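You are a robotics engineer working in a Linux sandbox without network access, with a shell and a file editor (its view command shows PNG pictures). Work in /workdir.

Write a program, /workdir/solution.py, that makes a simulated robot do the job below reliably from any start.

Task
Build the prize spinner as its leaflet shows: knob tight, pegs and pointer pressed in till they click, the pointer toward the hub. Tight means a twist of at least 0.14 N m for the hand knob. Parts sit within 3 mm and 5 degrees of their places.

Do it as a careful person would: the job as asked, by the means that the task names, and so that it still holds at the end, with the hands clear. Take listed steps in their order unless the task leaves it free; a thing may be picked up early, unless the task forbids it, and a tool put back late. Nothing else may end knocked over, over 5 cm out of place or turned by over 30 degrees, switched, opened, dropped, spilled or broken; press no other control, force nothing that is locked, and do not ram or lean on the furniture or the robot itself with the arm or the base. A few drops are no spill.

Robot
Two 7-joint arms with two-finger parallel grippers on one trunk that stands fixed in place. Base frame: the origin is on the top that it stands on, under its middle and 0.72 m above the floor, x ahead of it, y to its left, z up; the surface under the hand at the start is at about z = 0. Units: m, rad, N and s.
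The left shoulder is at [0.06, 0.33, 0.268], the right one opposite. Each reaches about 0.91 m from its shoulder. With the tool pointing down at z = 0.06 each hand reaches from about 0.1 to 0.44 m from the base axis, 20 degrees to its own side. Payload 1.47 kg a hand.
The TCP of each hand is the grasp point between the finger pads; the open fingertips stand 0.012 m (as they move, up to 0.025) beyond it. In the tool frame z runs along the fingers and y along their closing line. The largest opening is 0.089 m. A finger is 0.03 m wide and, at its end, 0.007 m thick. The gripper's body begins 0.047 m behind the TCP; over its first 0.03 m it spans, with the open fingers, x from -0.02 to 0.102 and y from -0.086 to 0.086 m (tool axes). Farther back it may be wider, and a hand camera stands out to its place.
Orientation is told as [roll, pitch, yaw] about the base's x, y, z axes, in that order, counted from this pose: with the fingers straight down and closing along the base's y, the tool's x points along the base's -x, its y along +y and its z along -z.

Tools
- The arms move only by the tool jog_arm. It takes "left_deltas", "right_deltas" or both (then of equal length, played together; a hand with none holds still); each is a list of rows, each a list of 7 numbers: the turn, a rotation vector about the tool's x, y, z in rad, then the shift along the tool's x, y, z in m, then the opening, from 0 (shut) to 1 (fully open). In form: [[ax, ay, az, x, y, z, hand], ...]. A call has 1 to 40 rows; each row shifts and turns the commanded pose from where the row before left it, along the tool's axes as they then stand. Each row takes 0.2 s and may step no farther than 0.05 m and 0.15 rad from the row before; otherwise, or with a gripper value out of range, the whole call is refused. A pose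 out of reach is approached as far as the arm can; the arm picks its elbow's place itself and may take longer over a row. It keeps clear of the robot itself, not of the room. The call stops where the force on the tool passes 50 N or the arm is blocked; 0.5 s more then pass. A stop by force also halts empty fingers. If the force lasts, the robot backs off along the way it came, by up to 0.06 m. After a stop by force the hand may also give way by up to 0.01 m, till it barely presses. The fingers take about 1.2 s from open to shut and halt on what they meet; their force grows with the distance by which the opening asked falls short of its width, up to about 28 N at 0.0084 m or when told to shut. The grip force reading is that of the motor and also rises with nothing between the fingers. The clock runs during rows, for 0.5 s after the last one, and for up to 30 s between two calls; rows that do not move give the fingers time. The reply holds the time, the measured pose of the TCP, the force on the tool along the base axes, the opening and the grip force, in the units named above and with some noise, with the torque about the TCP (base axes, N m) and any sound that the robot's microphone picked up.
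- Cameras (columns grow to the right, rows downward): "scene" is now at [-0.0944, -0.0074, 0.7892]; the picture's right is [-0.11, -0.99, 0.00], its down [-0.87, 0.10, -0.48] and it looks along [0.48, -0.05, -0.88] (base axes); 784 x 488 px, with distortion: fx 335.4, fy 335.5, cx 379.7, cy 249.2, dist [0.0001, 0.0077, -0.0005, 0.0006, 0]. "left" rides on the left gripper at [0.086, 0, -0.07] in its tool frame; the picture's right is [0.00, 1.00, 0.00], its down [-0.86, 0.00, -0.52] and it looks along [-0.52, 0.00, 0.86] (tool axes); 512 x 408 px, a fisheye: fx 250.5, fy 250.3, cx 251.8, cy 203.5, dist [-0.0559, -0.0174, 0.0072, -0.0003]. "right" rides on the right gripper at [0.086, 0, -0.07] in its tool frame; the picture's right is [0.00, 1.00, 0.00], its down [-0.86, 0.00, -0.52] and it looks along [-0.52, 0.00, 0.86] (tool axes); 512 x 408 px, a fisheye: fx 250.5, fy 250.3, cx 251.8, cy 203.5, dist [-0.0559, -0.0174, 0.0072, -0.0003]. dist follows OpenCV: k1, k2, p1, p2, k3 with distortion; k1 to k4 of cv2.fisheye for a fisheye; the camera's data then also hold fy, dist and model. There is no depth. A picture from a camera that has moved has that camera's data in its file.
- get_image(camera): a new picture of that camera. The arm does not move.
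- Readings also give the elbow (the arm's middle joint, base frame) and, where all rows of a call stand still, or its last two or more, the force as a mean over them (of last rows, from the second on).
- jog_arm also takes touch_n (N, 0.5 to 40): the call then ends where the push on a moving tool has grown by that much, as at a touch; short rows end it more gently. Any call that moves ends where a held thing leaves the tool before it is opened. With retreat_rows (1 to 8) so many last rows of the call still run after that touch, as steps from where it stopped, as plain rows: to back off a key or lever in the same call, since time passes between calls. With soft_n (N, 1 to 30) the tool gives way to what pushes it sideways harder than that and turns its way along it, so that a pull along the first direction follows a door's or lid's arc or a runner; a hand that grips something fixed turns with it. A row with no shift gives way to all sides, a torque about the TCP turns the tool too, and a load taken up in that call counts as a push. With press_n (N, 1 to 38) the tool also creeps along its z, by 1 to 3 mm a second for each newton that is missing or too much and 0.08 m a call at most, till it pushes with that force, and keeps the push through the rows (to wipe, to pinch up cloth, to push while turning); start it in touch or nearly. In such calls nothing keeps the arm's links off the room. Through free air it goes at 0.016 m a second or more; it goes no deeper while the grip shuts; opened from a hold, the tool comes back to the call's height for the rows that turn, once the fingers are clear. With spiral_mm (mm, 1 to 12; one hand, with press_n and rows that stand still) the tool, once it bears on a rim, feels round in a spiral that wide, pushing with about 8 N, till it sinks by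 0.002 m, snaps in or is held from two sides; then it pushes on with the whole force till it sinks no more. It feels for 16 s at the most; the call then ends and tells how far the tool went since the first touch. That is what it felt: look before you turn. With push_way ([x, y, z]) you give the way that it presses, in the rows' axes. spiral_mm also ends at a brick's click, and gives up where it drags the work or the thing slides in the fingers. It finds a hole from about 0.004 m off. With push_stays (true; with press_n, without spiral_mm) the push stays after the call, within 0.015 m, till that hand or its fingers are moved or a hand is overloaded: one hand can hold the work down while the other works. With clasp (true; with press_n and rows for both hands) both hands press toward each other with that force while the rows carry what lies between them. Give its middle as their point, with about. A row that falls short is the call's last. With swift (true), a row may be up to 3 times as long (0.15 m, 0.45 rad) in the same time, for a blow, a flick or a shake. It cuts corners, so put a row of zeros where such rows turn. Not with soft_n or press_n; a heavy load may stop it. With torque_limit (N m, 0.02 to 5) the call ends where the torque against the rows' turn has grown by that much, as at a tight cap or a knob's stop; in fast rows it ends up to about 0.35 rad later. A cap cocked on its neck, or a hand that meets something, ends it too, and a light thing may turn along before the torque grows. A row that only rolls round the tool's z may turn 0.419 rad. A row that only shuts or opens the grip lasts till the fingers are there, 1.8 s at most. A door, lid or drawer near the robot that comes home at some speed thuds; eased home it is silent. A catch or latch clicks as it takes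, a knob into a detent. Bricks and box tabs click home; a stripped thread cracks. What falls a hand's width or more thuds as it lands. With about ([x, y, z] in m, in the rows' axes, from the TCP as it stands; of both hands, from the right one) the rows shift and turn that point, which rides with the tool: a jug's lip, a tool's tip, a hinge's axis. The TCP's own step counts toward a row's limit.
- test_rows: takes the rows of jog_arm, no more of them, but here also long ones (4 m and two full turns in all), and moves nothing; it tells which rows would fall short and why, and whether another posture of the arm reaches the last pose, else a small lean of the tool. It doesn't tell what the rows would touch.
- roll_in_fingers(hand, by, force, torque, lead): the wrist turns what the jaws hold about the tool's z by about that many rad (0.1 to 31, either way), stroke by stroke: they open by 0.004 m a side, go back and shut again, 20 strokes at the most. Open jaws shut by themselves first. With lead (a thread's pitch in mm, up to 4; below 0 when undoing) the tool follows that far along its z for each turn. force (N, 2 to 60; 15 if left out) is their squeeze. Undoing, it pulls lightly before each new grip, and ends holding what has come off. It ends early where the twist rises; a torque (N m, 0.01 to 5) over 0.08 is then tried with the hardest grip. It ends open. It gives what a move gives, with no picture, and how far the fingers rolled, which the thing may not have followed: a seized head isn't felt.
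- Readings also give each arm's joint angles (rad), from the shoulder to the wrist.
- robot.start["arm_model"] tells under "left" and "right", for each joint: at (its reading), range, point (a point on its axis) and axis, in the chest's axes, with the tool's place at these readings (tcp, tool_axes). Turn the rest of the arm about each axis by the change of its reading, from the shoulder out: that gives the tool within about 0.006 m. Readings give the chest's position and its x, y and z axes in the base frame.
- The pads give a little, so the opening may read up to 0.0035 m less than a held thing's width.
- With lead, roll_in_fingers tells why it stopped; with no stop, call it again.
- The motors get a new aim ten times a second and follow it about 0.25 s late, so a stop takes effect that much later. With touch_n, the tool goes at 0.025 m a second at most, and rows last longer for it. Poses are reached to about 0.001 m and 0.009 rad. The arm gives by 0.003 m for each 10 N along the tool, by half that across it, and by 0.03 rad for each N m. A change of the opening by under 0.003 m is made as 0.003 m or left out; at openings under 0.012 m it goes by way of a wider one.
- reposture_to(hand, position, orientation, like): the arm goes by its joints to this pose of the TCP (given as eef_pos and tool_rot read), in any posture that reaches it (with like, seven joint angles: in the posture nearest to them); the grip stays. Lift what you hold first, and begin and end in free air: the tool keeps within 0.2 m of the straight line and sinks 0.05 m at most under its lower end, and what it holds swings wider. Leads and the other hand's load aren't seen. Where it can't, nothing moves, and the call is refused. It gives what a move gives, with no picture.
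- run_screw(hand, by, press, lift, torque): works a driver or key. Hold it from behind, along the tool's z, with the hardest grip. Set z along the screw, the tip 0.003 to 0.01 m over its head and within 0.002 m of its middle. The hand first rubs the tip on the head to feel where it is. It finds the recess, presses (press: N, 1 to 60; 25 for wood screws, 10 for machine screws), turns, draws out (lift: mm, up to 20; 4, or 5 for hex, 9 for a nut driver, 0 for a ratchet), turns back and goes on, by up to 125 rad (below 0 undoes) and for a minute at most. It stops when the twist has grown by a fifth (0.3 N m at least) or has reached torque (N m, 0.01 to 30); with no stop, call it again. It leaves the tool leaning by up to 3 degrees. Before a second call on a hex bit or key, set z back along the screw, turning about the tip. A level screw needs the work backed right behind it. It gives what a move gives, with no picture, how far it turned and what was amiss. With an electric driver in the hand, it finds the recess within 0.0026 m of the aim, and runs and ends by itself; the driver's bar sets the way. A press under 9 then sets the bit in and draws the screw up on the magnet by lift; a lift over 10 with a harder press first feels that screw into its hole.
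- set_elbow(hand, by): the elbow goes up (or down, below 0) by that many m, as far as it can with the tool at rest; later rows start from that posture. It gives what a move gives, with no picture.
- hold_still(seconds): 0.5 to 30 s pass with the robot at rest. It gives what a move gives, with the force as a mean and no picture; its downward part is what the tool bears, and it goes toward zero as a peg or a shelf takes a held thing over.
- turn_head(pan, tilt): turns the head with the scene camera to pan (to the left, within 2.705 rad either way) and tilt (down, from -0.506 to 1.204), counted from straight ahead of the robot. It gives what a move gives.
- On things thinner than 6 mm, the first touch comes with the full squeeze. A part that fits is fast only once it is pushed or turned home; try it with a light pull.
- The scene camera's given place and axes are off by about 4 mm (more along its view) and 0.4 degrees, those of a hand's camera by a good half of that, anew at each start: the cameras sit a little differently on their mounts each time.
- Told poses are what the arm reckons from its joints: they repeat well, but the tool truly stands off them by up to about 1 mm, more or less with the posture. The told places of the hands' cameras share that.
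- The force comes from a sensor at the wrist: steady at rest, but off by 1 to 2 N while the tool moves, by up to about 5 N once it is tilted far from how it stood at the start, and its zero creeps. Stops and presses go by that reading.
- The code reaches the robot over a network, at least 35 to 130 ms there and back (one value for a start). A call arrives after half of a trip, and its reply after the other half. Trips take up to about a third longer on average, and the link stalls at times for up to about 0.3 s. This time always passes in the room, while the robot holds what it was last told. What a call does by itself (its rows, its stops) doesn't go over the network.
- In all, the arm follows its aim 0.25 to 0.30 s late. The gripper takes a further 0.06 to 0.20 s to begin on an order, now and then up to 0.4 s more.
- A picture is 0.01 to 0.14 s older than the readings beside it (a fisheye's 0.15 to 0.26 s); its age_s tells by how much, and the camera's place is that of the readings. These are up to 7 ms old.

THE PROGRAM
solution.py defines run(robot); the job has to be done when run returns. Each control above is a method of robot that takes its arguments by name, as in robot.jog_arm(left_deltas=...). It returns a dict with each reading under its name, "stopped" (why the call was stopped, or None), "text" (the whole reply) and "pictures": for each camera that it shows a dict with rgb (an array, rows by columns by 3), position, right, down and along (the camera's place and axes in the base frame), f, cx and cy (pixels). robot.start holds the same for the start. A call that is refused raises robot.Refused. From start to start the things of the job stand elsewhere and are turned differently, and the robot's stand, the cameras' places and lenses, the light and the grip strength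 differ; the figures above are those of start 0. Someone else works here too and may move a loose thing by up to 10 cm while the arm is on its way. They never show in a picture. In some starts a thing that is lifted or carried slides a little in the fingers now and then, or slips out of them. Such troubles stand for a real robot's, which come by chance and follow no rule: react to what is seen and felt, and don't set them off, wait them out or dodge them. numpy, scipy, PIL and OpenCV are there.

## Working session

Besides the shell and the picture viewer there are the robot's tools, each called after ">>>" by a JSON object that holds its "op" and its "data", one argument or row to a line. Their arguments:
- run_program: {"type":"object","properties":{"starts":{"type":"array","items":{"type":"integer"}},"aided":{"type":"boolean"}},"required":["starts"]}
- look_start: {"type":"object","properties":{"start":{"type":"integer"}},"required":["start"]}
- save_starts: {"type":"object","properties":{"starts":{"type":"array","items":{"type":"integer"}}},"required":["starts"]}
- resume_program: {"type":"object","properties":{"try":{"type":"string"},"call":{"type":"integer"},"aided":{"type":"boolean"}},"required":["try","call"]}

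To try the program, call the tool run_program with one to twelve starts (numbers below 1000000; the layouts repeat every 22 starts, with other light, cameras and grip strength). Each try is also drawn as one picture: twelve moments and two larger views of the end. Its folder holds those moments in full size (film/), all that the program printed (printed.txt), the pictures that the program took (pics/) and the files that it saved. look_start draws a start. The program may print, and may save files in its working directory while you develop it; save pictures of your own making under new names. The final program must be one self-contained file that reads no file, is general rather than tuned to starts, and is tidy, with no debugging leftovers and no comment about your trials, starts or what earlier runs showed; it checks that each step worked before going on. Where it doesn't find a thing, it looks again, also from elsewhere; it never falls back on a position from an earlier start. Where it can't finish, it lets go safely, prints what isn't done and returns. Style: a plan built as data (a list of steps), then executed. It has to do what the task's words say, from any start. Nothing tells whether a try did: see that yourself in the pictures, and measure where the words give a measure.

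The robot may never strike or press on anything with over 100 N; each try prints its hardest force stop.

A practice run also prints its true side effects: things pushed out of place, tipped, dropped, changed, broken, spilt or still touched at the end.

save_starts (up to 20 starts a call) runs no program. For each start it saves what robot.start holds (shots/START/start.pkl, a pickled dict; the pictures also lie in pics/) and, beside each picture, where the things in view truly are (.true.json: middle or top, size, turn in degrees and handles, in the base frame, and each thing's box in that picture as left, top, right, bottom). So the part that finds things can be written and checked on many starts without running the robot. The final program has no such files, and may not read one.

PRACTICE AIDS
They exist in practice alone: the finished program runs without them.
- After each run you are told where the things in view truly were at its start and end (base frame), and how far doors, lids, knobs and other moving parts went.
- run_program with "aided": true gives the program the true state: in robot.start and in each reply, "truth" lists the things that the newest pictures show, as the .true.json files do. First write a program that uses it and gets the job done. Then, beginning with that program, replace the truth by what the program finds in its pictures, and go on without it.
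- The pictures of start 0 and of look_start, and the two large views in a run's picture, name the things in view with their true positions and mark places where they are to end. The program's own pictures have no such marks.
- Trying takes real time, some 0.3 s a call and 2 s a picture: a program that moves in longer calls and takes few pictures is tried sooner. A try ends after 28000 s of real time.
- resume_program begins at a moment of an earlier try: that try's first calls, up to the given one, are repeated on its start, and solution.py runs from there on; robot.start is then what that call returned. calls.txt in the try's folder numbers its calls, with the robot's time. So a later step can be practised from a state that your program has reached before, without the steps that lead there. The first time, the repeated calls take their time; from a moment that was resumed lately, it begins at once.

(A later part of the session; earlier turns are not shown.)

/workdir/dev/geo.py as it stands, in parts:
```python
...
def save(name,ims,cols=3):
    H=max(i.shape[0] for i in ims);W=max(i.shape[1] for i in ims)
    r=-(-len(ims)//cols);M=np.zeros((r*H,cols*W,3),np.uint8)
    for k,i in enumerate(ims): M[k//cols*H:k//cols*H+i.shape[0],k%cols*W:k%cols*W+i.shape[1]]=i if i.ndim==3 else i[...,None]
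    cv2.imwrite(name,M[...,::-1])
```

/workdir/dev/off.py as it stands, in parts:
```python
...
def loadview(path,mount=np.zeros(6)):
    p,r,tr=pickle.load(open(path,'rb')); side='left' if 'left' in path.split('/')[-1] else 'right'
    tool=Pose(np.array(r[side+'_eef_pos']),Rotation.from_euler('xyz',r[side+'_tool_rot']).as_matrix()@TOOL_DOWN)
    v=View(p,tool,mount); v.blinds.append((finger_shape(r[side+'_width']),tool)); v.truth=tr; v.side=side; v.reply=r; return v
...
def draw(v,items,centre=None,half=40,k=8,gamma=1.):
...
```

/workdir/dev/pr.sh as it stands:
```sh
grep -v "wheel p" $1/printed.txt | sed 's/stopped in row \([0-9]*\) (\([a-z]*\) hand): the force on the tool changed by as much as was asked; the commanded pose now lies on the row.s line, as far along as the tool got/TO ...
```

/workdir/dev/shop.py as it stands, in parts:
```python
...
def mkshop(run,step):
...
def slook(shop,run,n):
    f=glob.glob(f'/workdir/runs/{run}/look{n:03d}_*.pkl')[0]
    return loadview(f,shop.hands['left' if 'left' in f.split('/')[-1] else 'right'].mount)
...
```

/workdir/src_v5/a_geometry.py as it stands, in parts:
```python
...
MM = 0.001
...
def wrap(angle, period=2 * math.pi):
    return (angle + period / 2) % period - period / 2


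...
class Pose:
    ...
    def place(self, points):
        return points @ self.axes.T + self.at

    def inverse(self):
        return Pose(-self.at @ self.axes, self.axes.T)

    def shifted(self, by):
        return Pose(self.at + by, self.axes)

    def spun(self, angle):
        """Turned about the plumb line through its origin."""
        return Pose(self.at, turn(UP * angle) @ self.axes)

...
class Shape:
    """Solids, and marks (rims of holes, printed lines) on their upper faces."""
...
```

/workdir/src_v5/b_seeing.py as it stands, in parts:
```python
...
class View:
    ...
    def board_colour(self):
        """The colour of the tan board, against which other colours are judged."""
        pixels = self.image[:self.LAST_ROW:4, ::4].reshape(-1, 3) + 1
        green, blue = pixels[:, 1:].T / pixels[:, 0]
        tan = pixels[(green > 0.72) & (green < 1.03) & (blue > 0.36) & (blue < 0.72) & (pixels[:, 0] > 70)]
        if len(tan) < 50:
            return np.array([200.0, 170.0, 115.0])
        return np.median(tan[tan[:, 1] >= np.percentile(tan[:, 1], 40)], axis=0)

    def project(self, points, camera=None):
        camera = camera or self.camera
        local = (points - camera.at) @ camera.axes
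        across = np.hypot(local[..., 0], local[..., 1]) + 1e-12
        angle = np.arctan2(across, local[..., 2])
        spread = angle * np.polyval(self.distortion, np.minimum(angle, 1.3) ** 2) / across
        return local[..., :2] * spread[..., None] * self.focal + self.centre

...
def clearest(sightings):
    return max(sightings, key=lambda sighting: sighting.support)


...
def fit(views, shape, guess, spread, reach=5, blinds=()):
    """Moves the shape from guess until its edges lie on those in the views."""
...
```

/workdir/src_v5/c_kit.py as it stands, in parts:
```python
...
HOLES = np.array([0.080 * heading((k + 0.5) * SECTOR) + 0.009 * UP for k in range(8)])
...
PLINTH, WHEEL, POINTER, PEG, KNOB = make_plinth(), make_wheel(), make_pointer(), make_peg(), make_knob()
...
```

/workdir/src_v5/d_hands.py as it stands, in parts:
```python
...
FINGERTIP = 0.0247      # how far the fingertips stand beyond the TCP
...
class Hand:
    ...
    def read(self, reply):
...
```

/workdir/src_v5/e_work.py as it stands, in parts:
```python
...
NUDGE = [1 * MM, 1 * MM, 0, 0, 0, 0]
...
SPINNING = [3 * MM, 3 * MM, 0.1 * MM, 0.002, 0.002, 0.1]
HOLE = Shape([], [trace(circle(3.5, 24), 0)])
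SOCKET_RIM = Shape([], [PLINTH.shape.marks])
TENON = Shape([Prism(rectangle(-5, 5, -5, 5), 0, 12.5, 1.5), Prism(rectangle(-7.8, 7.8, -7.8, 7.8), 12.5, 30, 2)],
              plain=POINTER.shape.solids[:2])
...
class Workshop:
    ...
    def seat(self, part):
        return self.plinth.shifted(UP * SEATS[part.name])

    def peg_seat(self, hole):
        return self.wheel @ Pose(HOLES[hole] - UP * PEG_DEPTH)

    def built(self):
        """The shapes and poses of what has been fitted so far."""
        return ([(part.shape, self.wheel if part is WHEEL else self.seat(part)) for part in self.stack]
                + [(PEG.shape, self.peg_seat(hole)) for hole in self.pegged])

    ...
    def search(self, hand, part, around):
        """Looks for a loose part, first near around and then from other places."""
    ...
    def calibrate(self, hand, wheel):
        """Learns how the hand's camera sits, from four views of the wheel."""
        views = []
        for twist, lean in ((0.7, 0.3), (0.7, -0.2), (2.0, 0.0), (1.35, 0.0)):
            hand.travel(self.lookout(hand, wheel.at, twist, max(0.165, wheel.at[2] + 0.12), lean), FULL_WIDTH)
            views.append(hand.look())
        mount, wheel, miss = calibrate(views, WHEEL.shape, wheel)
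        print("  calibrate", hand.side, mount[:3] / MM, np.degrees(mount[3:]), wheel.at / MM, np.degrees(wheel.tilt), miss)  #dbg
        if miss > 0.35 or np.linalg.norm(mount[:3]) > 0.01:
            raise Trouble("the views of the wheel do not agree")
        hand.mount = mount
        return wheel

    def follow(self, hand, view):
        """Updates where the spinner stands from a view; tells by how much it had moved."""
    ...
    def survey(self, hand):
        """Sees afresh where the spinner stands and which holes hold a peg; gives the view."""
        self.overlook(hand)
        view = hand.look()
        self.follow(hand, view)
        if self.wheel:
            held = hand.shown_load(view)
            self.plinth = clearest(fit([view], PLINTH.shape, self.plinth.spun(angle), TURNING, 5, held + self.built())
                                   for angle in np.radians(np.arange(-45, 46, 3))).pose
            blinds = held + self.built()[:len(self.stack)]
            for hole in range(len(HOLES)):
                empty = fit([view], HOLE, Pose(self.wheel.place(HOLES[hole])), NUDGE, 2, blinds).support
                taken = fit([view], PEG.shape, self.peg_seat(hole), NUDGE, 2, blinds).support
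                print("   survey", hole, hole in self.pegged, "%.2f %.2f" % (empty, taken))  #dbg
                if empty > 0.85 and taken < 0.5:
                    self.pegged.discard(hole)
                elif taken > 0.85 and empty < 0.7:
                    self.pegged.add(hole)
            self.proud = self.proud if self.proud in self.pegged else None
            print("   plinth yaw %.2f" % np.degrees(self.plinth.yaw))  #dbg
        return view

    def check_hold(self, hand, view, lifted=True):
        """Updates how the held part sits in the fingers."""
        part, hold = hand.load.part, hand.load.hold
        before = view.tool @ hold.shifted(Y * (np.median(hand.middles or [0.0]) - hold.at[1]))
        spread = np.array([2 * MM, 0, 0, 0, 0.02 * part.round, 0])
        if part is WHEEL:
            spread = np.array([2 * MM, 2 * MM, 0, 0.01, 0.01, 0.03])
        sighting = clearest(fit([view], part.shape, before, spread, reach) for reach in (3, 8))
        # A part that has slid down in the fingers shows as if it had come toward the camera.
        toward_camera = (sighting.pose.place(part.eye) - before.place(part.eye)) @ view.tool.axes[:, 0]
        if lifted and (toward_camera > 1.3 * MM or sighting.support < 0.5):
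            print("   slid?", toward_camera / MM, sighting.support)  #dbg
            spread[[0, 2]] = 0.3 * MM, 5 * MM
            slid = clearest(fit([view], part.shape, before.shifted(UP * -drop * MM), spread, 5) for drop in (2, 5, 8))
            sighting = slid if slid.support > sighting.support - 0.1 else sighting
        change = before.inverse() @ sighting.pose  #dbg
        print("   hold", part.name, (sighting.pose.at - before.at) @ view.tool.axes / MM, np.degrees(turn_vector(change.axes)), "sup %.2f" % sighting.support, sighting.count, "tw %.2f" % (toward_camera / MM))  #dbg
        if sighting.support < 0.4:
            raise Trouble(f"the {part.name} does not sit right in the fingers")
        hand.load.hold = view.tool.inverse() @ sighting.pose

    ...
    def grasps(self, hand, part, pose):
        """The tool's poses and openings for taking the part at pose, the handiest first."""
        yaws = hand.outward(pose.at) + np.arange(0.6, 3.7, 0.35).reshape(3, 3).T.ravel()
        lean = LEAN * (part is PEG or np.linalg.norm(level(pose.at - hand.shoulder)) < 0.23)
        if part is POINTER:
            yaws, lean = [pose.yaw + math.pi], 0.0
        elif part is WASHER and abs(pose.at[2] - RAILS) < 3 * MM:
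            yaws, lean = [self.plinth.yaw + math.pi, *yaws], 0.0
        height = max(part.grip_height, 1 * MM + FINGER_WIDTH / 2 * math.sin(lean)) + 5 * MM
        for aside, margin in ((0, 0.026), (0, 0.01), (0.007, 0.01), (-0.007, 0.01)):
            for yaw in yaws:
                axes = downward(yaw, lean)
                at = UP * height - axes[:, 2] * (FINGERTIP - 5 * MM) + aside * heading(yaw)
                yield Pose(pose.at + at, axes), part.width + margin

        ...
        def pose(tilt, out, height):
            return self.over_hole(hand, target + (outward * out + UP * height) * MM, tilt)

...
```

View /workdir/v/c2.png

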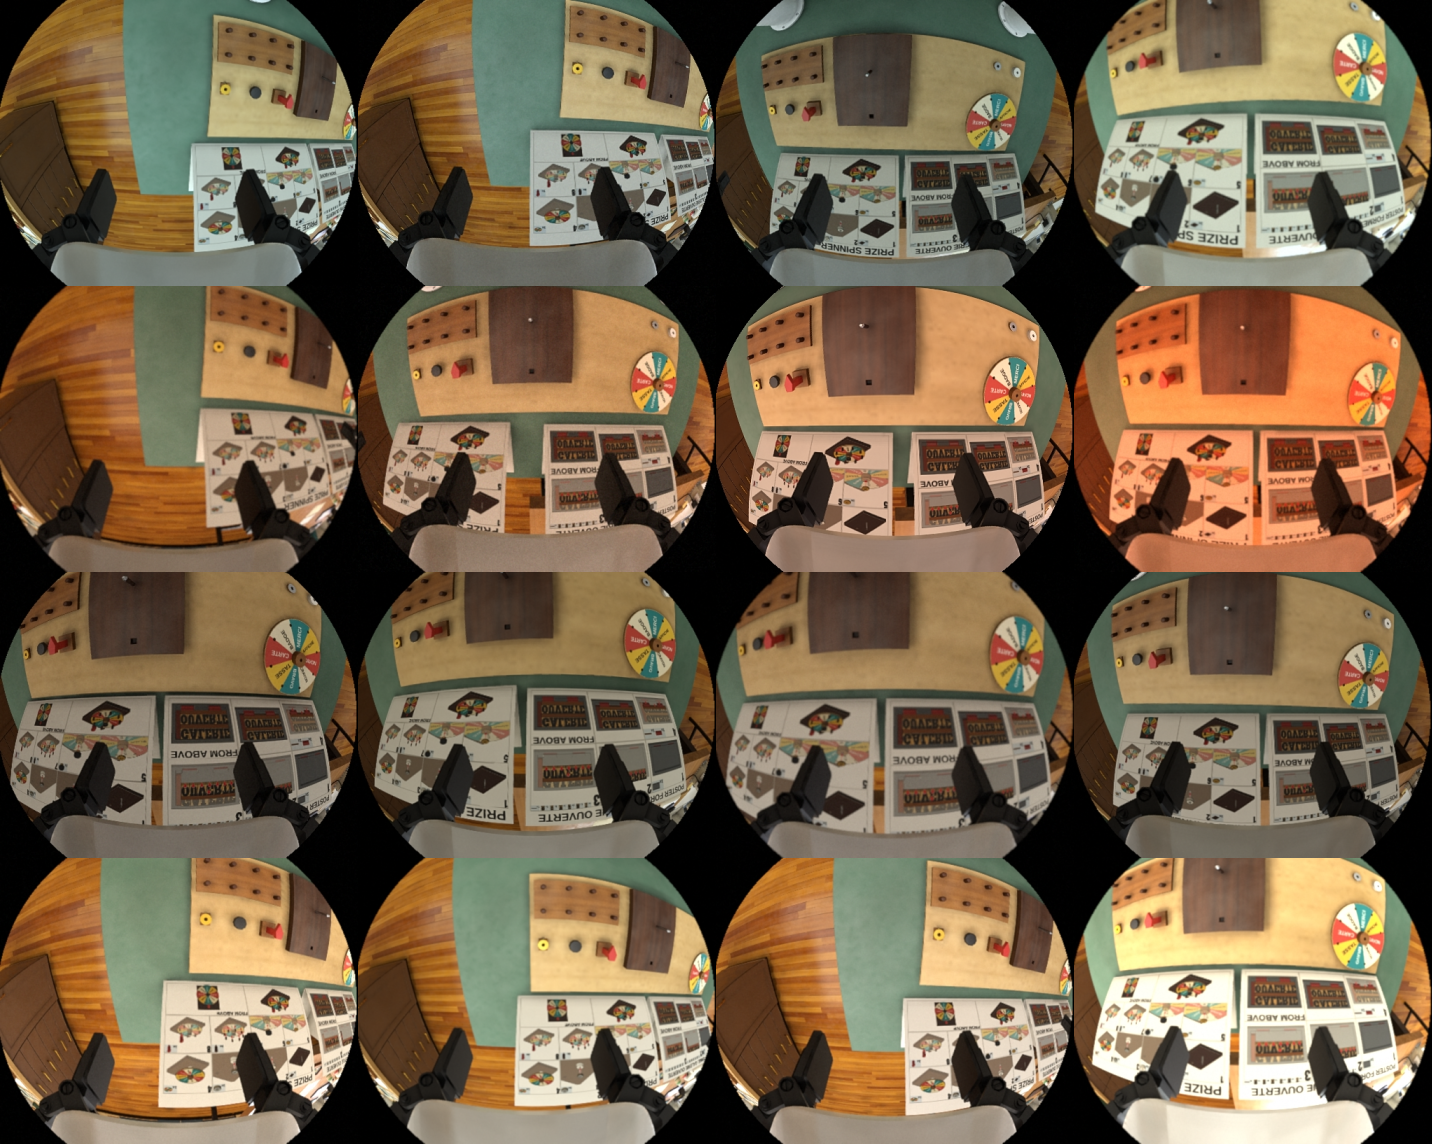

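```bash
cd /workdir && python3 - <<'E'
import re
p='src/b_seeing.py'; s=open(p).read()
old=s[s.index('        """The colour of the tan board'):s.index('    def project(')]
new='''        """The colour of the tan board, which is picked out against the hand's white body."""
        white = np.median(self.image[-28:-8, 200:310].reshape(-1, 3), axis=0) + 1
        pixels = self.image[:self.LAST_ROW:4, ::4].reshape(-1, 3) + 1
        red, green, blue = np.log(pixels / white).T
        tan = pixels[(abs(red - green - 0.13) < 0.13) & (abs(blue - green + 0.33) < 0.17) & (green > -0.7)]
        if len(tan) < 50:
            return white * [1.42, 1.25, 0.93]
        return np.median(tan[tan[:, 1] >= np.percentile(tan[:, 1], 40)], axis=0)

'''
s=s.replace(old,new); open(p,'w').write(s)
E
python3 /tmp/t2.py | tail -6
cat > /tmp/t3.py <<'E'
exec(open('/workdir/dev/shop.py').read())
def oldc(self):
    pixels = self.image[:self.LAST_ROW:4, ::4].reshape(-1, 3) + 1
    green, blue = pixels[:, 1:].T / pixels[:, 0]
    tan = pixels[(green > 0.72) & (green < 1.03) & (blue > 0.36) & (blue < 0.72) & (pixels[:, 0] > 70)]
    return np.median(tan[tan[:, 1] >= np.percentile(tan[:, 1], 40)], axis=0)
for r in sorted(glob.glob('runs/046*')+glob.glob('runs/039*')):
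    d=[];W=[]
    for f in sorted(glob.glob(r+'/look*.pkl')):
        v=loadview(f); d.append(np.log(v.board_colour/oldc(v))); w=np.median(v.image[-28:-8, 200:310].reshape(-1, 3), axis=0); l=np.log(v.board_colour/w); W.append([l[0]-l[1],l[2]-l[1],l[1]])
    d=np.array(d); print(r,len(d),d.min(0),d.max(0),'|',np.min(W,0),np.max(W,0))
E
python3 /tmp/t3.py
```

```text
board-body [[ 0.05  0.09  0.1   0.12  0.13  0.15  0.17  0.19  0.19]
 [-0.39 -0.38 -0.37 -0.33 -0.3  -0.28 -0.23 -0.21 -0.2 ]]
bright [0.88 0.91 0.98 1.14 1.25 1.4  1.56 1.68 1.77]
0 200
[]
[(108, 1), (1, 1), (129, 0), (137, 0), (19, 1), (34, 0), (124, 0), (17, 0), (112, 0), (128, 0), (20, 0), (29, 0), (154, 1), (116, 1), (15, 1), (101, 0)]
runs/039_start0 96 [-0.01 -0.01 -0.01] [0.08 0.11 0.13] | [ 0.09 -0.35 -0.3 ] [ 0.19 -0.21  0.39]
runs/039_start2 94 [-0. -0.  0.] [0.2  0.25 0.27] | [ 0.1  -0.38 -0.25] [ 0.19 -0.25  0.41]
runs/039_start4 97 [-0.01 -0.01  0.  ] [0.2  0.19 0.3 ] | [ 0.1  -0.35 -0.17] [ 0.18 -0.23  0.54]
runs/039_start5 98 [-0.01 -0.02  0.  ] [0.19 0.28 0.3 ] | [ 0.08 -0.32 -0.1 ] [ 0.17 -0.19  0.46]
runs/039_start6 155 [-0.02 -0.03 -0.07] [0.1  0.12 0.11] | [ 0.08 -0.33 -0.15] [ 0.18 -0.22  0.48]
runs/039_start7 95 [-0.   -0.01  0.  ] [0.14 0.2  0.24] | [ 0.09 -0.35 -0.21] [ 0.19 -0.21  0.46]
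runs/039_start8 136 [-0.01 -0.01  0.  ] [0.23 0.34 0.36] | [ 0.08 -0.34 -0.28] [ 0.18 -0.21  0.43]
runs/039_start9 99 [-0.01 -0.02  0.  ] [0.21 0.31 0.32] | [ 0.08 -0.34 -0.15] [ 0.2  -0.2   0.49]
runs/046_start12 101 [-0.01 -0.01 -0.01] [0.06 0.1  0.12] | [ 0.1  -0.37 -0.19] [ 0.19 -0.24  0.48]
runs/046_start13 115 [-0.01 -0.02 -0.04] [0.02 0.02 0.04] | [ 0.1  -0.41 -0.39] [ 0.22 -0.27  0.28]
runs/046_start14 99 [-0.08 -0.11 -0.29] [0.05 0.07 0.08] | [ 0.09 -0.4  -0.32] [ 0.21 -0.26  0.34]
runs/046_start15 109 [-0.01 -0.01  0.  ] [0.08 0.08 0.24] | [ 0.09 -0.31 -0.15] [ 0.2  -0.2   0.42]
runs/046_start16 140 [-0.19 -0.18  0.  ] [0.25 0.35 0.36] | [ 0.12 -0.38 -0.39] [ 0.2  -0.25  0.35]
runs/046_start17 53 [0.6  0.29 0.04] [0.88 0.48 0.32] | [ 0.03 -0.35 -0.12] [ 0.15 -0.25  0.26]
runs/046_start18 109 [-0.01  0.   -0.02] [0.16 0.18 0.18] | [ 0.08 -0.32 -0.16] [ 0.18 -0.19  0.45]
runs/046_start19 81 [-0.02 -0.05 -0.09] [0.08 0.07 0.13] | [ 0.11 -0.41 -0.27] [ 0.2  -0.25  0.26]
```

```bash
cd /workdir && cat > /tmp/t4.py <<'E'
exec(open('/workdir/dev/shop.py').read())
ims=[]
for run,ns in (('046_start16',(99,100,102)),('046_start18',None),('046_start12',None),('046_start13',None)):
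    shop=mkshop(run,25)
    if ns is None:
        n0=int(re.search(r'== press in the pointer \(call \d+, look (\d+)',open(f'runs/{run}/printed.txt').read()).group(1)); ns=(n0+3,n0+4,n0+6) if run.endswith('18') else (n0+4,)
    for n in ns:
        v=slook(shop,run,n); ims.append(draw(v,[],v.tool.place(np.array([0,0,.03])),half=70,k=3,gamma=.7))
save('v/c3.png',ims,4)
E
python3 /tmp/t4.py; grep -h "hold pointer\|tenon" runs/046*/printed.txt
```

```text
   hold pointer [-0.5474  0.0006 -0.0004] [0. 0. 0.] sup 0.64 128 tw -0.55
   tenon [ 0.5254  0.6623 -0.0014] 0.7421371936798096
   hold pointer [-0.6027  0.0132  1.2247] [0. 0. 0.] sup 0.53 122 tw 0.11
   tenon [ 0.4436 -0.9437  0.0007] 0.7030443549156189
   hold pointer [-0.7127  0.0014  0.0011] [0. 0. 0.] sup 0.77 124 tw -0.71
   tenon [ 0.6871 -0.0431  0.0018] 0.8440344929695129
   hold pointer [0.2885 0.0005 0.0011] [0. 0. 0.] sup 0.69 130 tw 0.29
   tenon [ 0.3935 -0.0902  0.0013] 0.8250939249992371
   hold pointer [-0.0974  0.0096  0.6925] [0. 0. 0.] sup 0.40 118 tw 0.34
   tenon [-0.9392  1.1097  0.0006] 0.4293484687805176
   hold pointer [0.07   0.0441 7.0173] [0. 0. 0.] sup 0.35 116 tw -0.75
   hold pointer [0.2624 0.0144 5.3037] [0. 0. 0.] sup 0.38 116 tw -0.88
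   hold pointer [-0.0809 -0.025   5.7818] [0. 0. 0.] sup 0.39 120 tw -1.31
   hold pointer [ 0.1094 -0.0061  5.1134] [0. 0. 0.] sup 0.41 120 tw -1.17
   tenon [-0.1182 -1.3727 -0.0018] 0.637506902217865
```

View /workdir/v/c3.png

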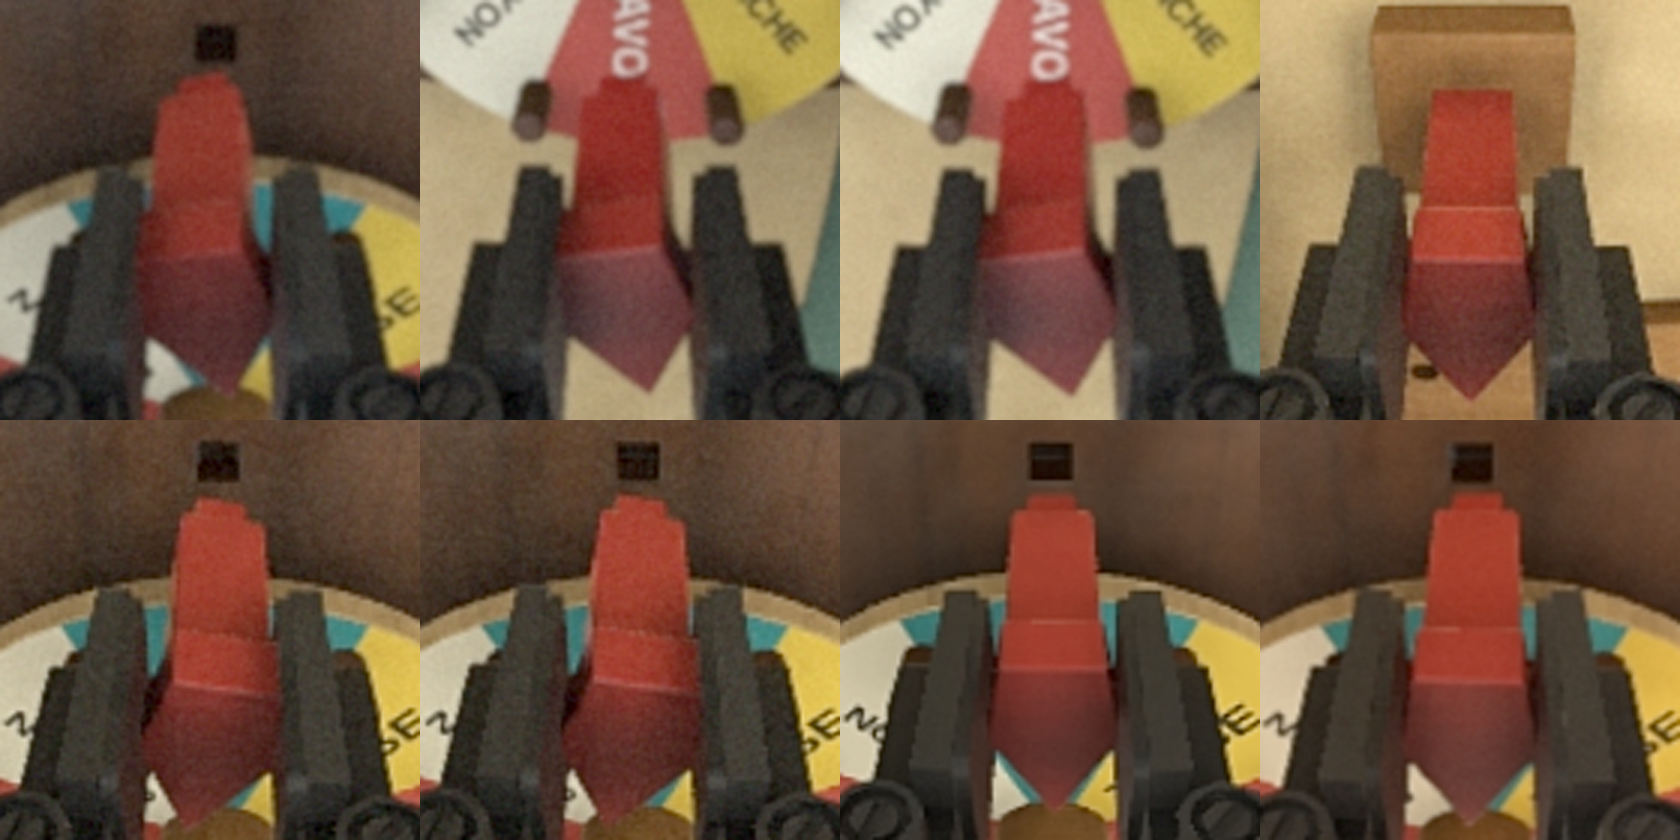

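```bash
cd /workdir && for d in runs/*; do n=$(grep -c '^== ' $d/printed.txt 2>/dev/null); l=$(grep -h 'left the tool' $d/printed.txt 2>/dev/null | wc -l); if [ "$n" -gt 6 -o "$l" -gt 0 ]; then echo "$d steps $n: $(grep -h -A1 'left the tool' $d/printed.txt | sed 's/the commanded pose.*//; s/jog_arm//; s/stopped in//; s/the held thing left the tool//' | tr '\n' ' ' | cut -c1-260)"; fi; done
```

```text
runs/020_start0 steps 10: 
runs/032_start0 steps 7: 
runs/035_start0 steps 8: 
runs/036_start0 steps 8: 
runs/038_start0 steps 23:    ~ 69  ['heard: thud', ' row 5 (left hand): ;  put the wheel on the axle: the wheel slipped out of the fingers --    ~ 350  ['heard: thud', ' row 4 (right hand): ;  press in peg 5: the peg slipped out of the fingers 
runs/038_start1 steps 27: 
runs/038_start2 steps 27:    ~ 374  [' row 7 (right hand): ;  press in peg 5: the peg slipped out of the fingers 
runs/038_start3 steps 27: 
runs/039_start0 steps 28: 
runs/039_start2 steps 28: 
runs/039_start4 steps 28: 
runs/039_start5 steps 28: 
runs/039_start6 steps 23:    ~ 222  ['heard: thud', ' row 7 (right hand): ;  press in peg 2: the peg slipped out of the fingers 
runs/039_start7 steps 28: 
runs/039_start8 steps 26: 
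runs/039_start9 steps 28: 
runs/046_start12 steps 28: 
runs/046_start13 steps 28:    ~ 309  ['heard: thud', ' row 5 (right hand): ;  press in peg 4: the peg slipped out of the fingers 
runs/046_start14 steps 28: 
runs/046_start15 steps 28: 
runs/046_start16 steps 26: 
runs/046_start18 steps 28:    ~ 74  [' row 5 (left hand): ;  put the wheel on the axle: the wheel slipped out of the fingers 
runs/046_start19 steps 7:    ~ 119  [' row 1 (right hand): ;  put the washer on the axle: the washer slipped out of the fingers bash: [: : integer expected
```

```bash
cd /workdir && cat > /tmp/t4.py <<'E'
exec(open('/workdir/dev/shop.py').read())
ims=[]
runs=[r.split('/')[1] for r in sorted(glob.glob('runs/046*')+glob.glob('runs/039*')) if glob.glob(r+'/state25.txt')]
for run in runs:
    shop=mkshop(run,25); txt=open(f'runs/{run}/printed.txt').read()
    n0=int(re.search(r'== press in the pointer \(call \d+, look (\d+)',txt).group(1))
    for n in range(n0+3,n0+7):
        try: v=slook(shop,run,n)
        except IndexError: continue
        if not (abs(v.reply['right_width']-.0215)<.002 and abs(v.tool.at[0]-shop.plinth.at[0]-.113)<.02 and abs(v.tool.at[1]-shop.plinth.at[1])<.02): continue
        hold=Pose(np.array([0,0,FINGERTIP+POINTER.grip_height]),np.diag([1.,-1,-1]))
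        g=v.tool@hold.shifted(Y*np.median(shop.hands['right'].middles))
        res=[fit([v],POINTER.shape,g.spun(a),[2*MM,1*MM,0,0,0,.05],r) for a in (-.185,0,.185) for r in (3,5)]
        b=clearest(res); h=v.tool.inverse()@b.pose
        t=fit([v],TENON,b.pose,NUDGE,3)
        print(run,n,'w %.1f'%(v.reply['right_width']/MM),np.array([s.support for s in res]),h.at/MM,'yaw %.1f'%np.degrees(wrap(b.pose.yaw-g.yaw)),(t.pose.at-b.pose.at)/MM,'%.2f'%t.support)
        ims.append(draw(v,[(POINTER.shape,b.pose)],v.tool.place(np.array([0,0,.025])),half=65,k=3,gamma=.7))
save('v/c3.png',ims[-8:],4)
E
python3 /tmp/t4.py
```

```text
039_start0 94 w 22.1 [0.51 0.67 0.75 0.72 0.55 0.72] [-1.22  0.13 71.2 ] yaw -1.0 [ 0.49 -0.08 -0.  ] 0.83
039_start2 92 w 22.1 [0.55 0.62 0.65 0.64 0.57 0.55] [-1.17  0.06 71.2 ] yaw -0.1 [ 0.26  0.11 -0.  ] 0.77
039_start4 95 w 21.6 [0.5  0.49 0.6  0.61 0.52 0.63] [-0.78  0.34 71.2 ] yaw 1.5 [ 0.25 -0.61  0.  ] 0.60
039_start5 96 w 22.1 [0.62 0.76 0.75 0.76 0.5  0.78] [ 0.48  1.07 71.2 ] yaw 2.9 [ 0.27 -0.09 -0.  ] 0.84
039_start7 93 w 22.0 [0.55 0.66 0.79 0.79 0.42 0.75] [-0.03  0.39 71.2 ] yaw -0.3 [ 0.3  -0.04 -0.  ] 0.73
039_start8 100 w 22.0 [0.5  0.73 0.76 0.77 0.49 0.48] [-1.32  0.47 71.2 ] yaw -0.4 [ 0.63  0.11 -0.03] 0.71
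039_start8 102 w 22.0 [0.57 0.75 0.79 0.79 0.47 0.74] [-1.73  0.54 71.2 ] yaw -0.5 [-0.32  0.02  0.02] 0.72
039_start9 97 w 22.1 [0.85 0.85 0.87 0.8  0.61 0.64] [-1.2   0.19 71.2 ] yaw -0.5 [-0.18  0.3   0.  ] 0.73
046_start12 99 w 22.0 [0.64 0.67 0.7  0.7  0.67 0.64] [ 0.05  0.28 71.2 ] yaw 0.4 [0.48 0.53 0.  ] 0.76
046_start13 113 w 22.1 [0.52 0.7  0.59 0.65 0.62 0.67] [-0.93  0.22 71.2 ] yaw -1.6 [ 0.48 -0.63  0.  ] 0.67
046_start14 97 w 22.0 [0.68 0.67 0.81 0.8  0.56 0.76] [-0.62  0.62 71.2 ] yaw 0.0 [ 0.24 -0.06  0.  ] 0.84
046_start15 107 w 22.1 [0.75 0.72 0.8  0.8  0.52 0.58] [-1.39  0.18 71.2 ] yaw -0.5 [0.32 0.28 0.  ] 0.73
046_start16 99 w 21.6 [0.49 0.43 0.45 0.47 0.81 0.83] [-0.33 -1.17 71.2 ] yaw 11.7 [ 0.13 -0.1  -0.  ] 0.79
046_start16 101 w 21.6 [0.45 0.45 0.52 0.79 0.81 0.81] [-0.2  -0.68 71.2 ] yaw 9.3 [-0.01  0.11  0.  ] 0.70
046_start18 105 w 21.6 [0.57 0.79 0.46 0.57 0.45 0.46] [-2.45  0.51 71.2 ] yaw -12.7 [ 0.54 -0.01  0.  ] 0.77
046_start18 107 w 21.6 [0.6  0.81 0.36 0.61 0.44 0.41] [-2.17  0.34 71.2 ] yaw -12.7 [0.06 0.1  0.  ] 0.76
```

View /workdir/v/c3.png

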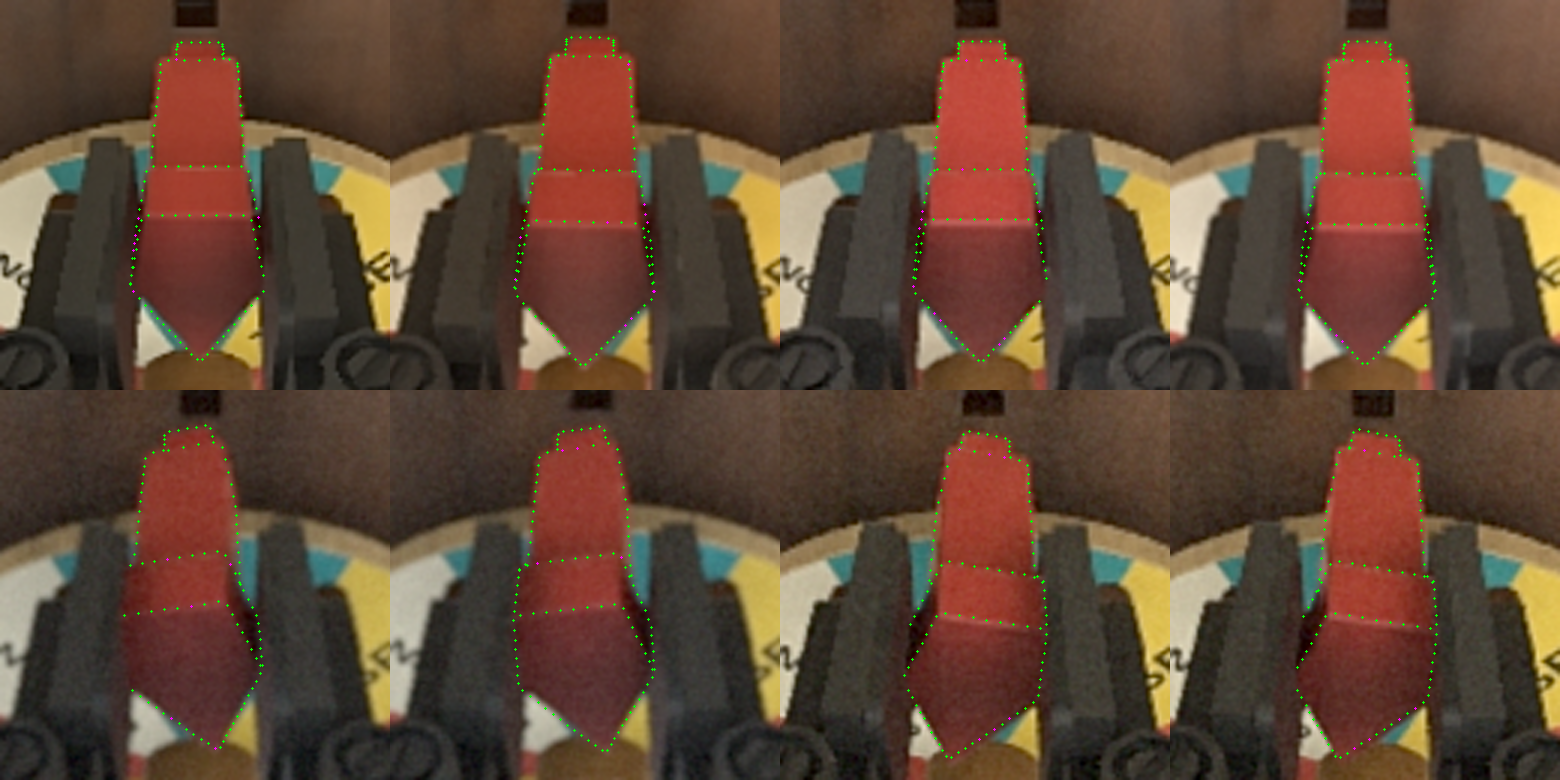

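```bash
cd /workdir && python3 - <<'E'
p='src/e_work.py'; s=open(p).read()
def rep(a,b):
    global s
    assert s.count(a)==1,(s.count(a),a); s=s.replace(a,b)
rep('''        spread = np.array([2 * MM, 0, 0, 0, 0.02 * part.round, 0])
        if part is WHEEL:
            spread = np.array([2 * MM, 2 * MM, 0, 0.01, 0.01, 0.03])
        sighting = clearest(fit([view], part.shape, before, spread, reach) for reach in (3, 8))
''','''        spread = np.array(PLAY.get(part, [2 * MM, 0, 0, 0, 0.02, 0]))
        sighting = clearest(fit([view], part.shape, before.spun(angle), spread, reach)
                            for reach in (3, 8) for angle in ((0, -FLANK, FLANK) if part is POINTER else (0,)))
''')
rep('''            yaws, lean = [pose.yaw + math.pi], 0.0
''','''            yaws, lean = [pose.yaw + math.pi + FLANK, pose.yaw + math.pi - FLANK], 0.0
''')
rep('''HOLE = Shape(''','''PLAY = {WHEEL: [2 * MM, 2 * MM, 0, 0.01, 0.01, 0.03], POINTER: [2 * MM, 1 * MM, 0, 0, 0, 0.05]}    # in the fingers
FLANK = 0.2             # the turn that lays a flank of the pointer's head flat on a pad
HOLE = Shape(''')
rep('miss > 0.35','miss > 0.6')
rep('''            blinds = held + self.built()[:len(self.stack)]
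''','''            blinds = held + [(part.shape, self.seat(part)) for part in self.stack if part is not WHEEL]
''')
open(p,'w').write(s)
E
cat > /tmp/t5.py <<'E'
exec(open('/workdir/dev/shop.py').read())
for r in sorted(glob.glob('runs/046*')):
    run=r.split('/')[1]; txt=open(r+'/printed.txt').read()
    for step,pat in ((24,'check the pegs'),(6,'put the washer')):
        m=re.search(r'== %s.* \(call \d+, look (\d+)'%pat,txt)
        if not m or (step==6 and not run.endswith('19')): continue
        shop=mkshop(run,step); n=int(m.group(1))+(4 if step==6 else 0); view=slook(shop,run,n); hand=shop.hands['right']
        shop.follow(hand,view)
        blinds=[(part.shape, shop.seat(part)) for part in shop.stack if part is not WHEEL]
        print(run,np.array([[fit([view], HOLE, Pose(shop.wheel.place(HOLES[h])), NUDGE, 2, blinds).support for h in range(8)],[fit([view], PEG.shape, shop.peg_seat(h), NUDGE, 2, blinds).support for h in range(8)]]).ravel())
E
python3 /tmp/t5.py | grep -v follow
```

```text
046_start12 [0.52 0.49 0.48 0.46 0.58 0.49 0.45 0.43 0.85 0.93 0.92 1.   0.96 1.   0.98 1.  ]
046_start13 [0.43 0.43 0.5  0.49 0.52 0.47 0.51 0.51 0.88 0.9  0.89 0.98 0.98 1.   1.   1.  ]
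046_start14 [0.47 0.47 0.4  0.46 0.67 0.43 0.42 0.49 0.93 0.9  0.9  0.95 0.98 1.   0.98 0.96]
046_start15 [0.51 0.44 0.6  0.48 0.39 0.52 0.44 0.42 0.85 0.92 0.89 0.97 1.   1.   0.98 1.  ]
046_start16 [0.44 0.49 0.6  0.56 0.6  0.44 0.45 0.58 0.83 0.87 0.89 0.91 1.   0.92 0.92 1.  ]
046_start18 [0.57 0.61 0.76 0.44 0.4  0.48 0.47 0.68 0.88 0.92 0.9  0.98 1.   0.98 0.92 0.98]
046_start19 [0.83 0.62 1.   1.   0.92 1.   1.   1.   0.27 0.15 0.19 0.25 0.18 0.05 0.04 0.16]
```

```bash
cd /workdir && sed -i 's/if empty > 0.85 and taken < 0.5:/if empty > 0.8 and taken < 0.5:/; s/elif taken > 0.85 and empty < 0.7:/elif taken > 0.8 and empty < 0.8:/' src/e_work.py && sh dev/build.sh && cat > dev/tr.sh <<'E'
cd /workdir
for d in runs/$1_start*; do echo "##### $d"; K='^[a-zA-Z]|^ ~.*(thud|pop|left the tool|force on the tool passed|blocked)|slid|^ pointer|hold pointer' D='^== |slope' python3 dev/sum.py $d | cut -c1-${2:-160} | uniq -c | sed 's/^ *1 //' | head -${3:-24}; done
E
```

```text
1714 solution.py
```

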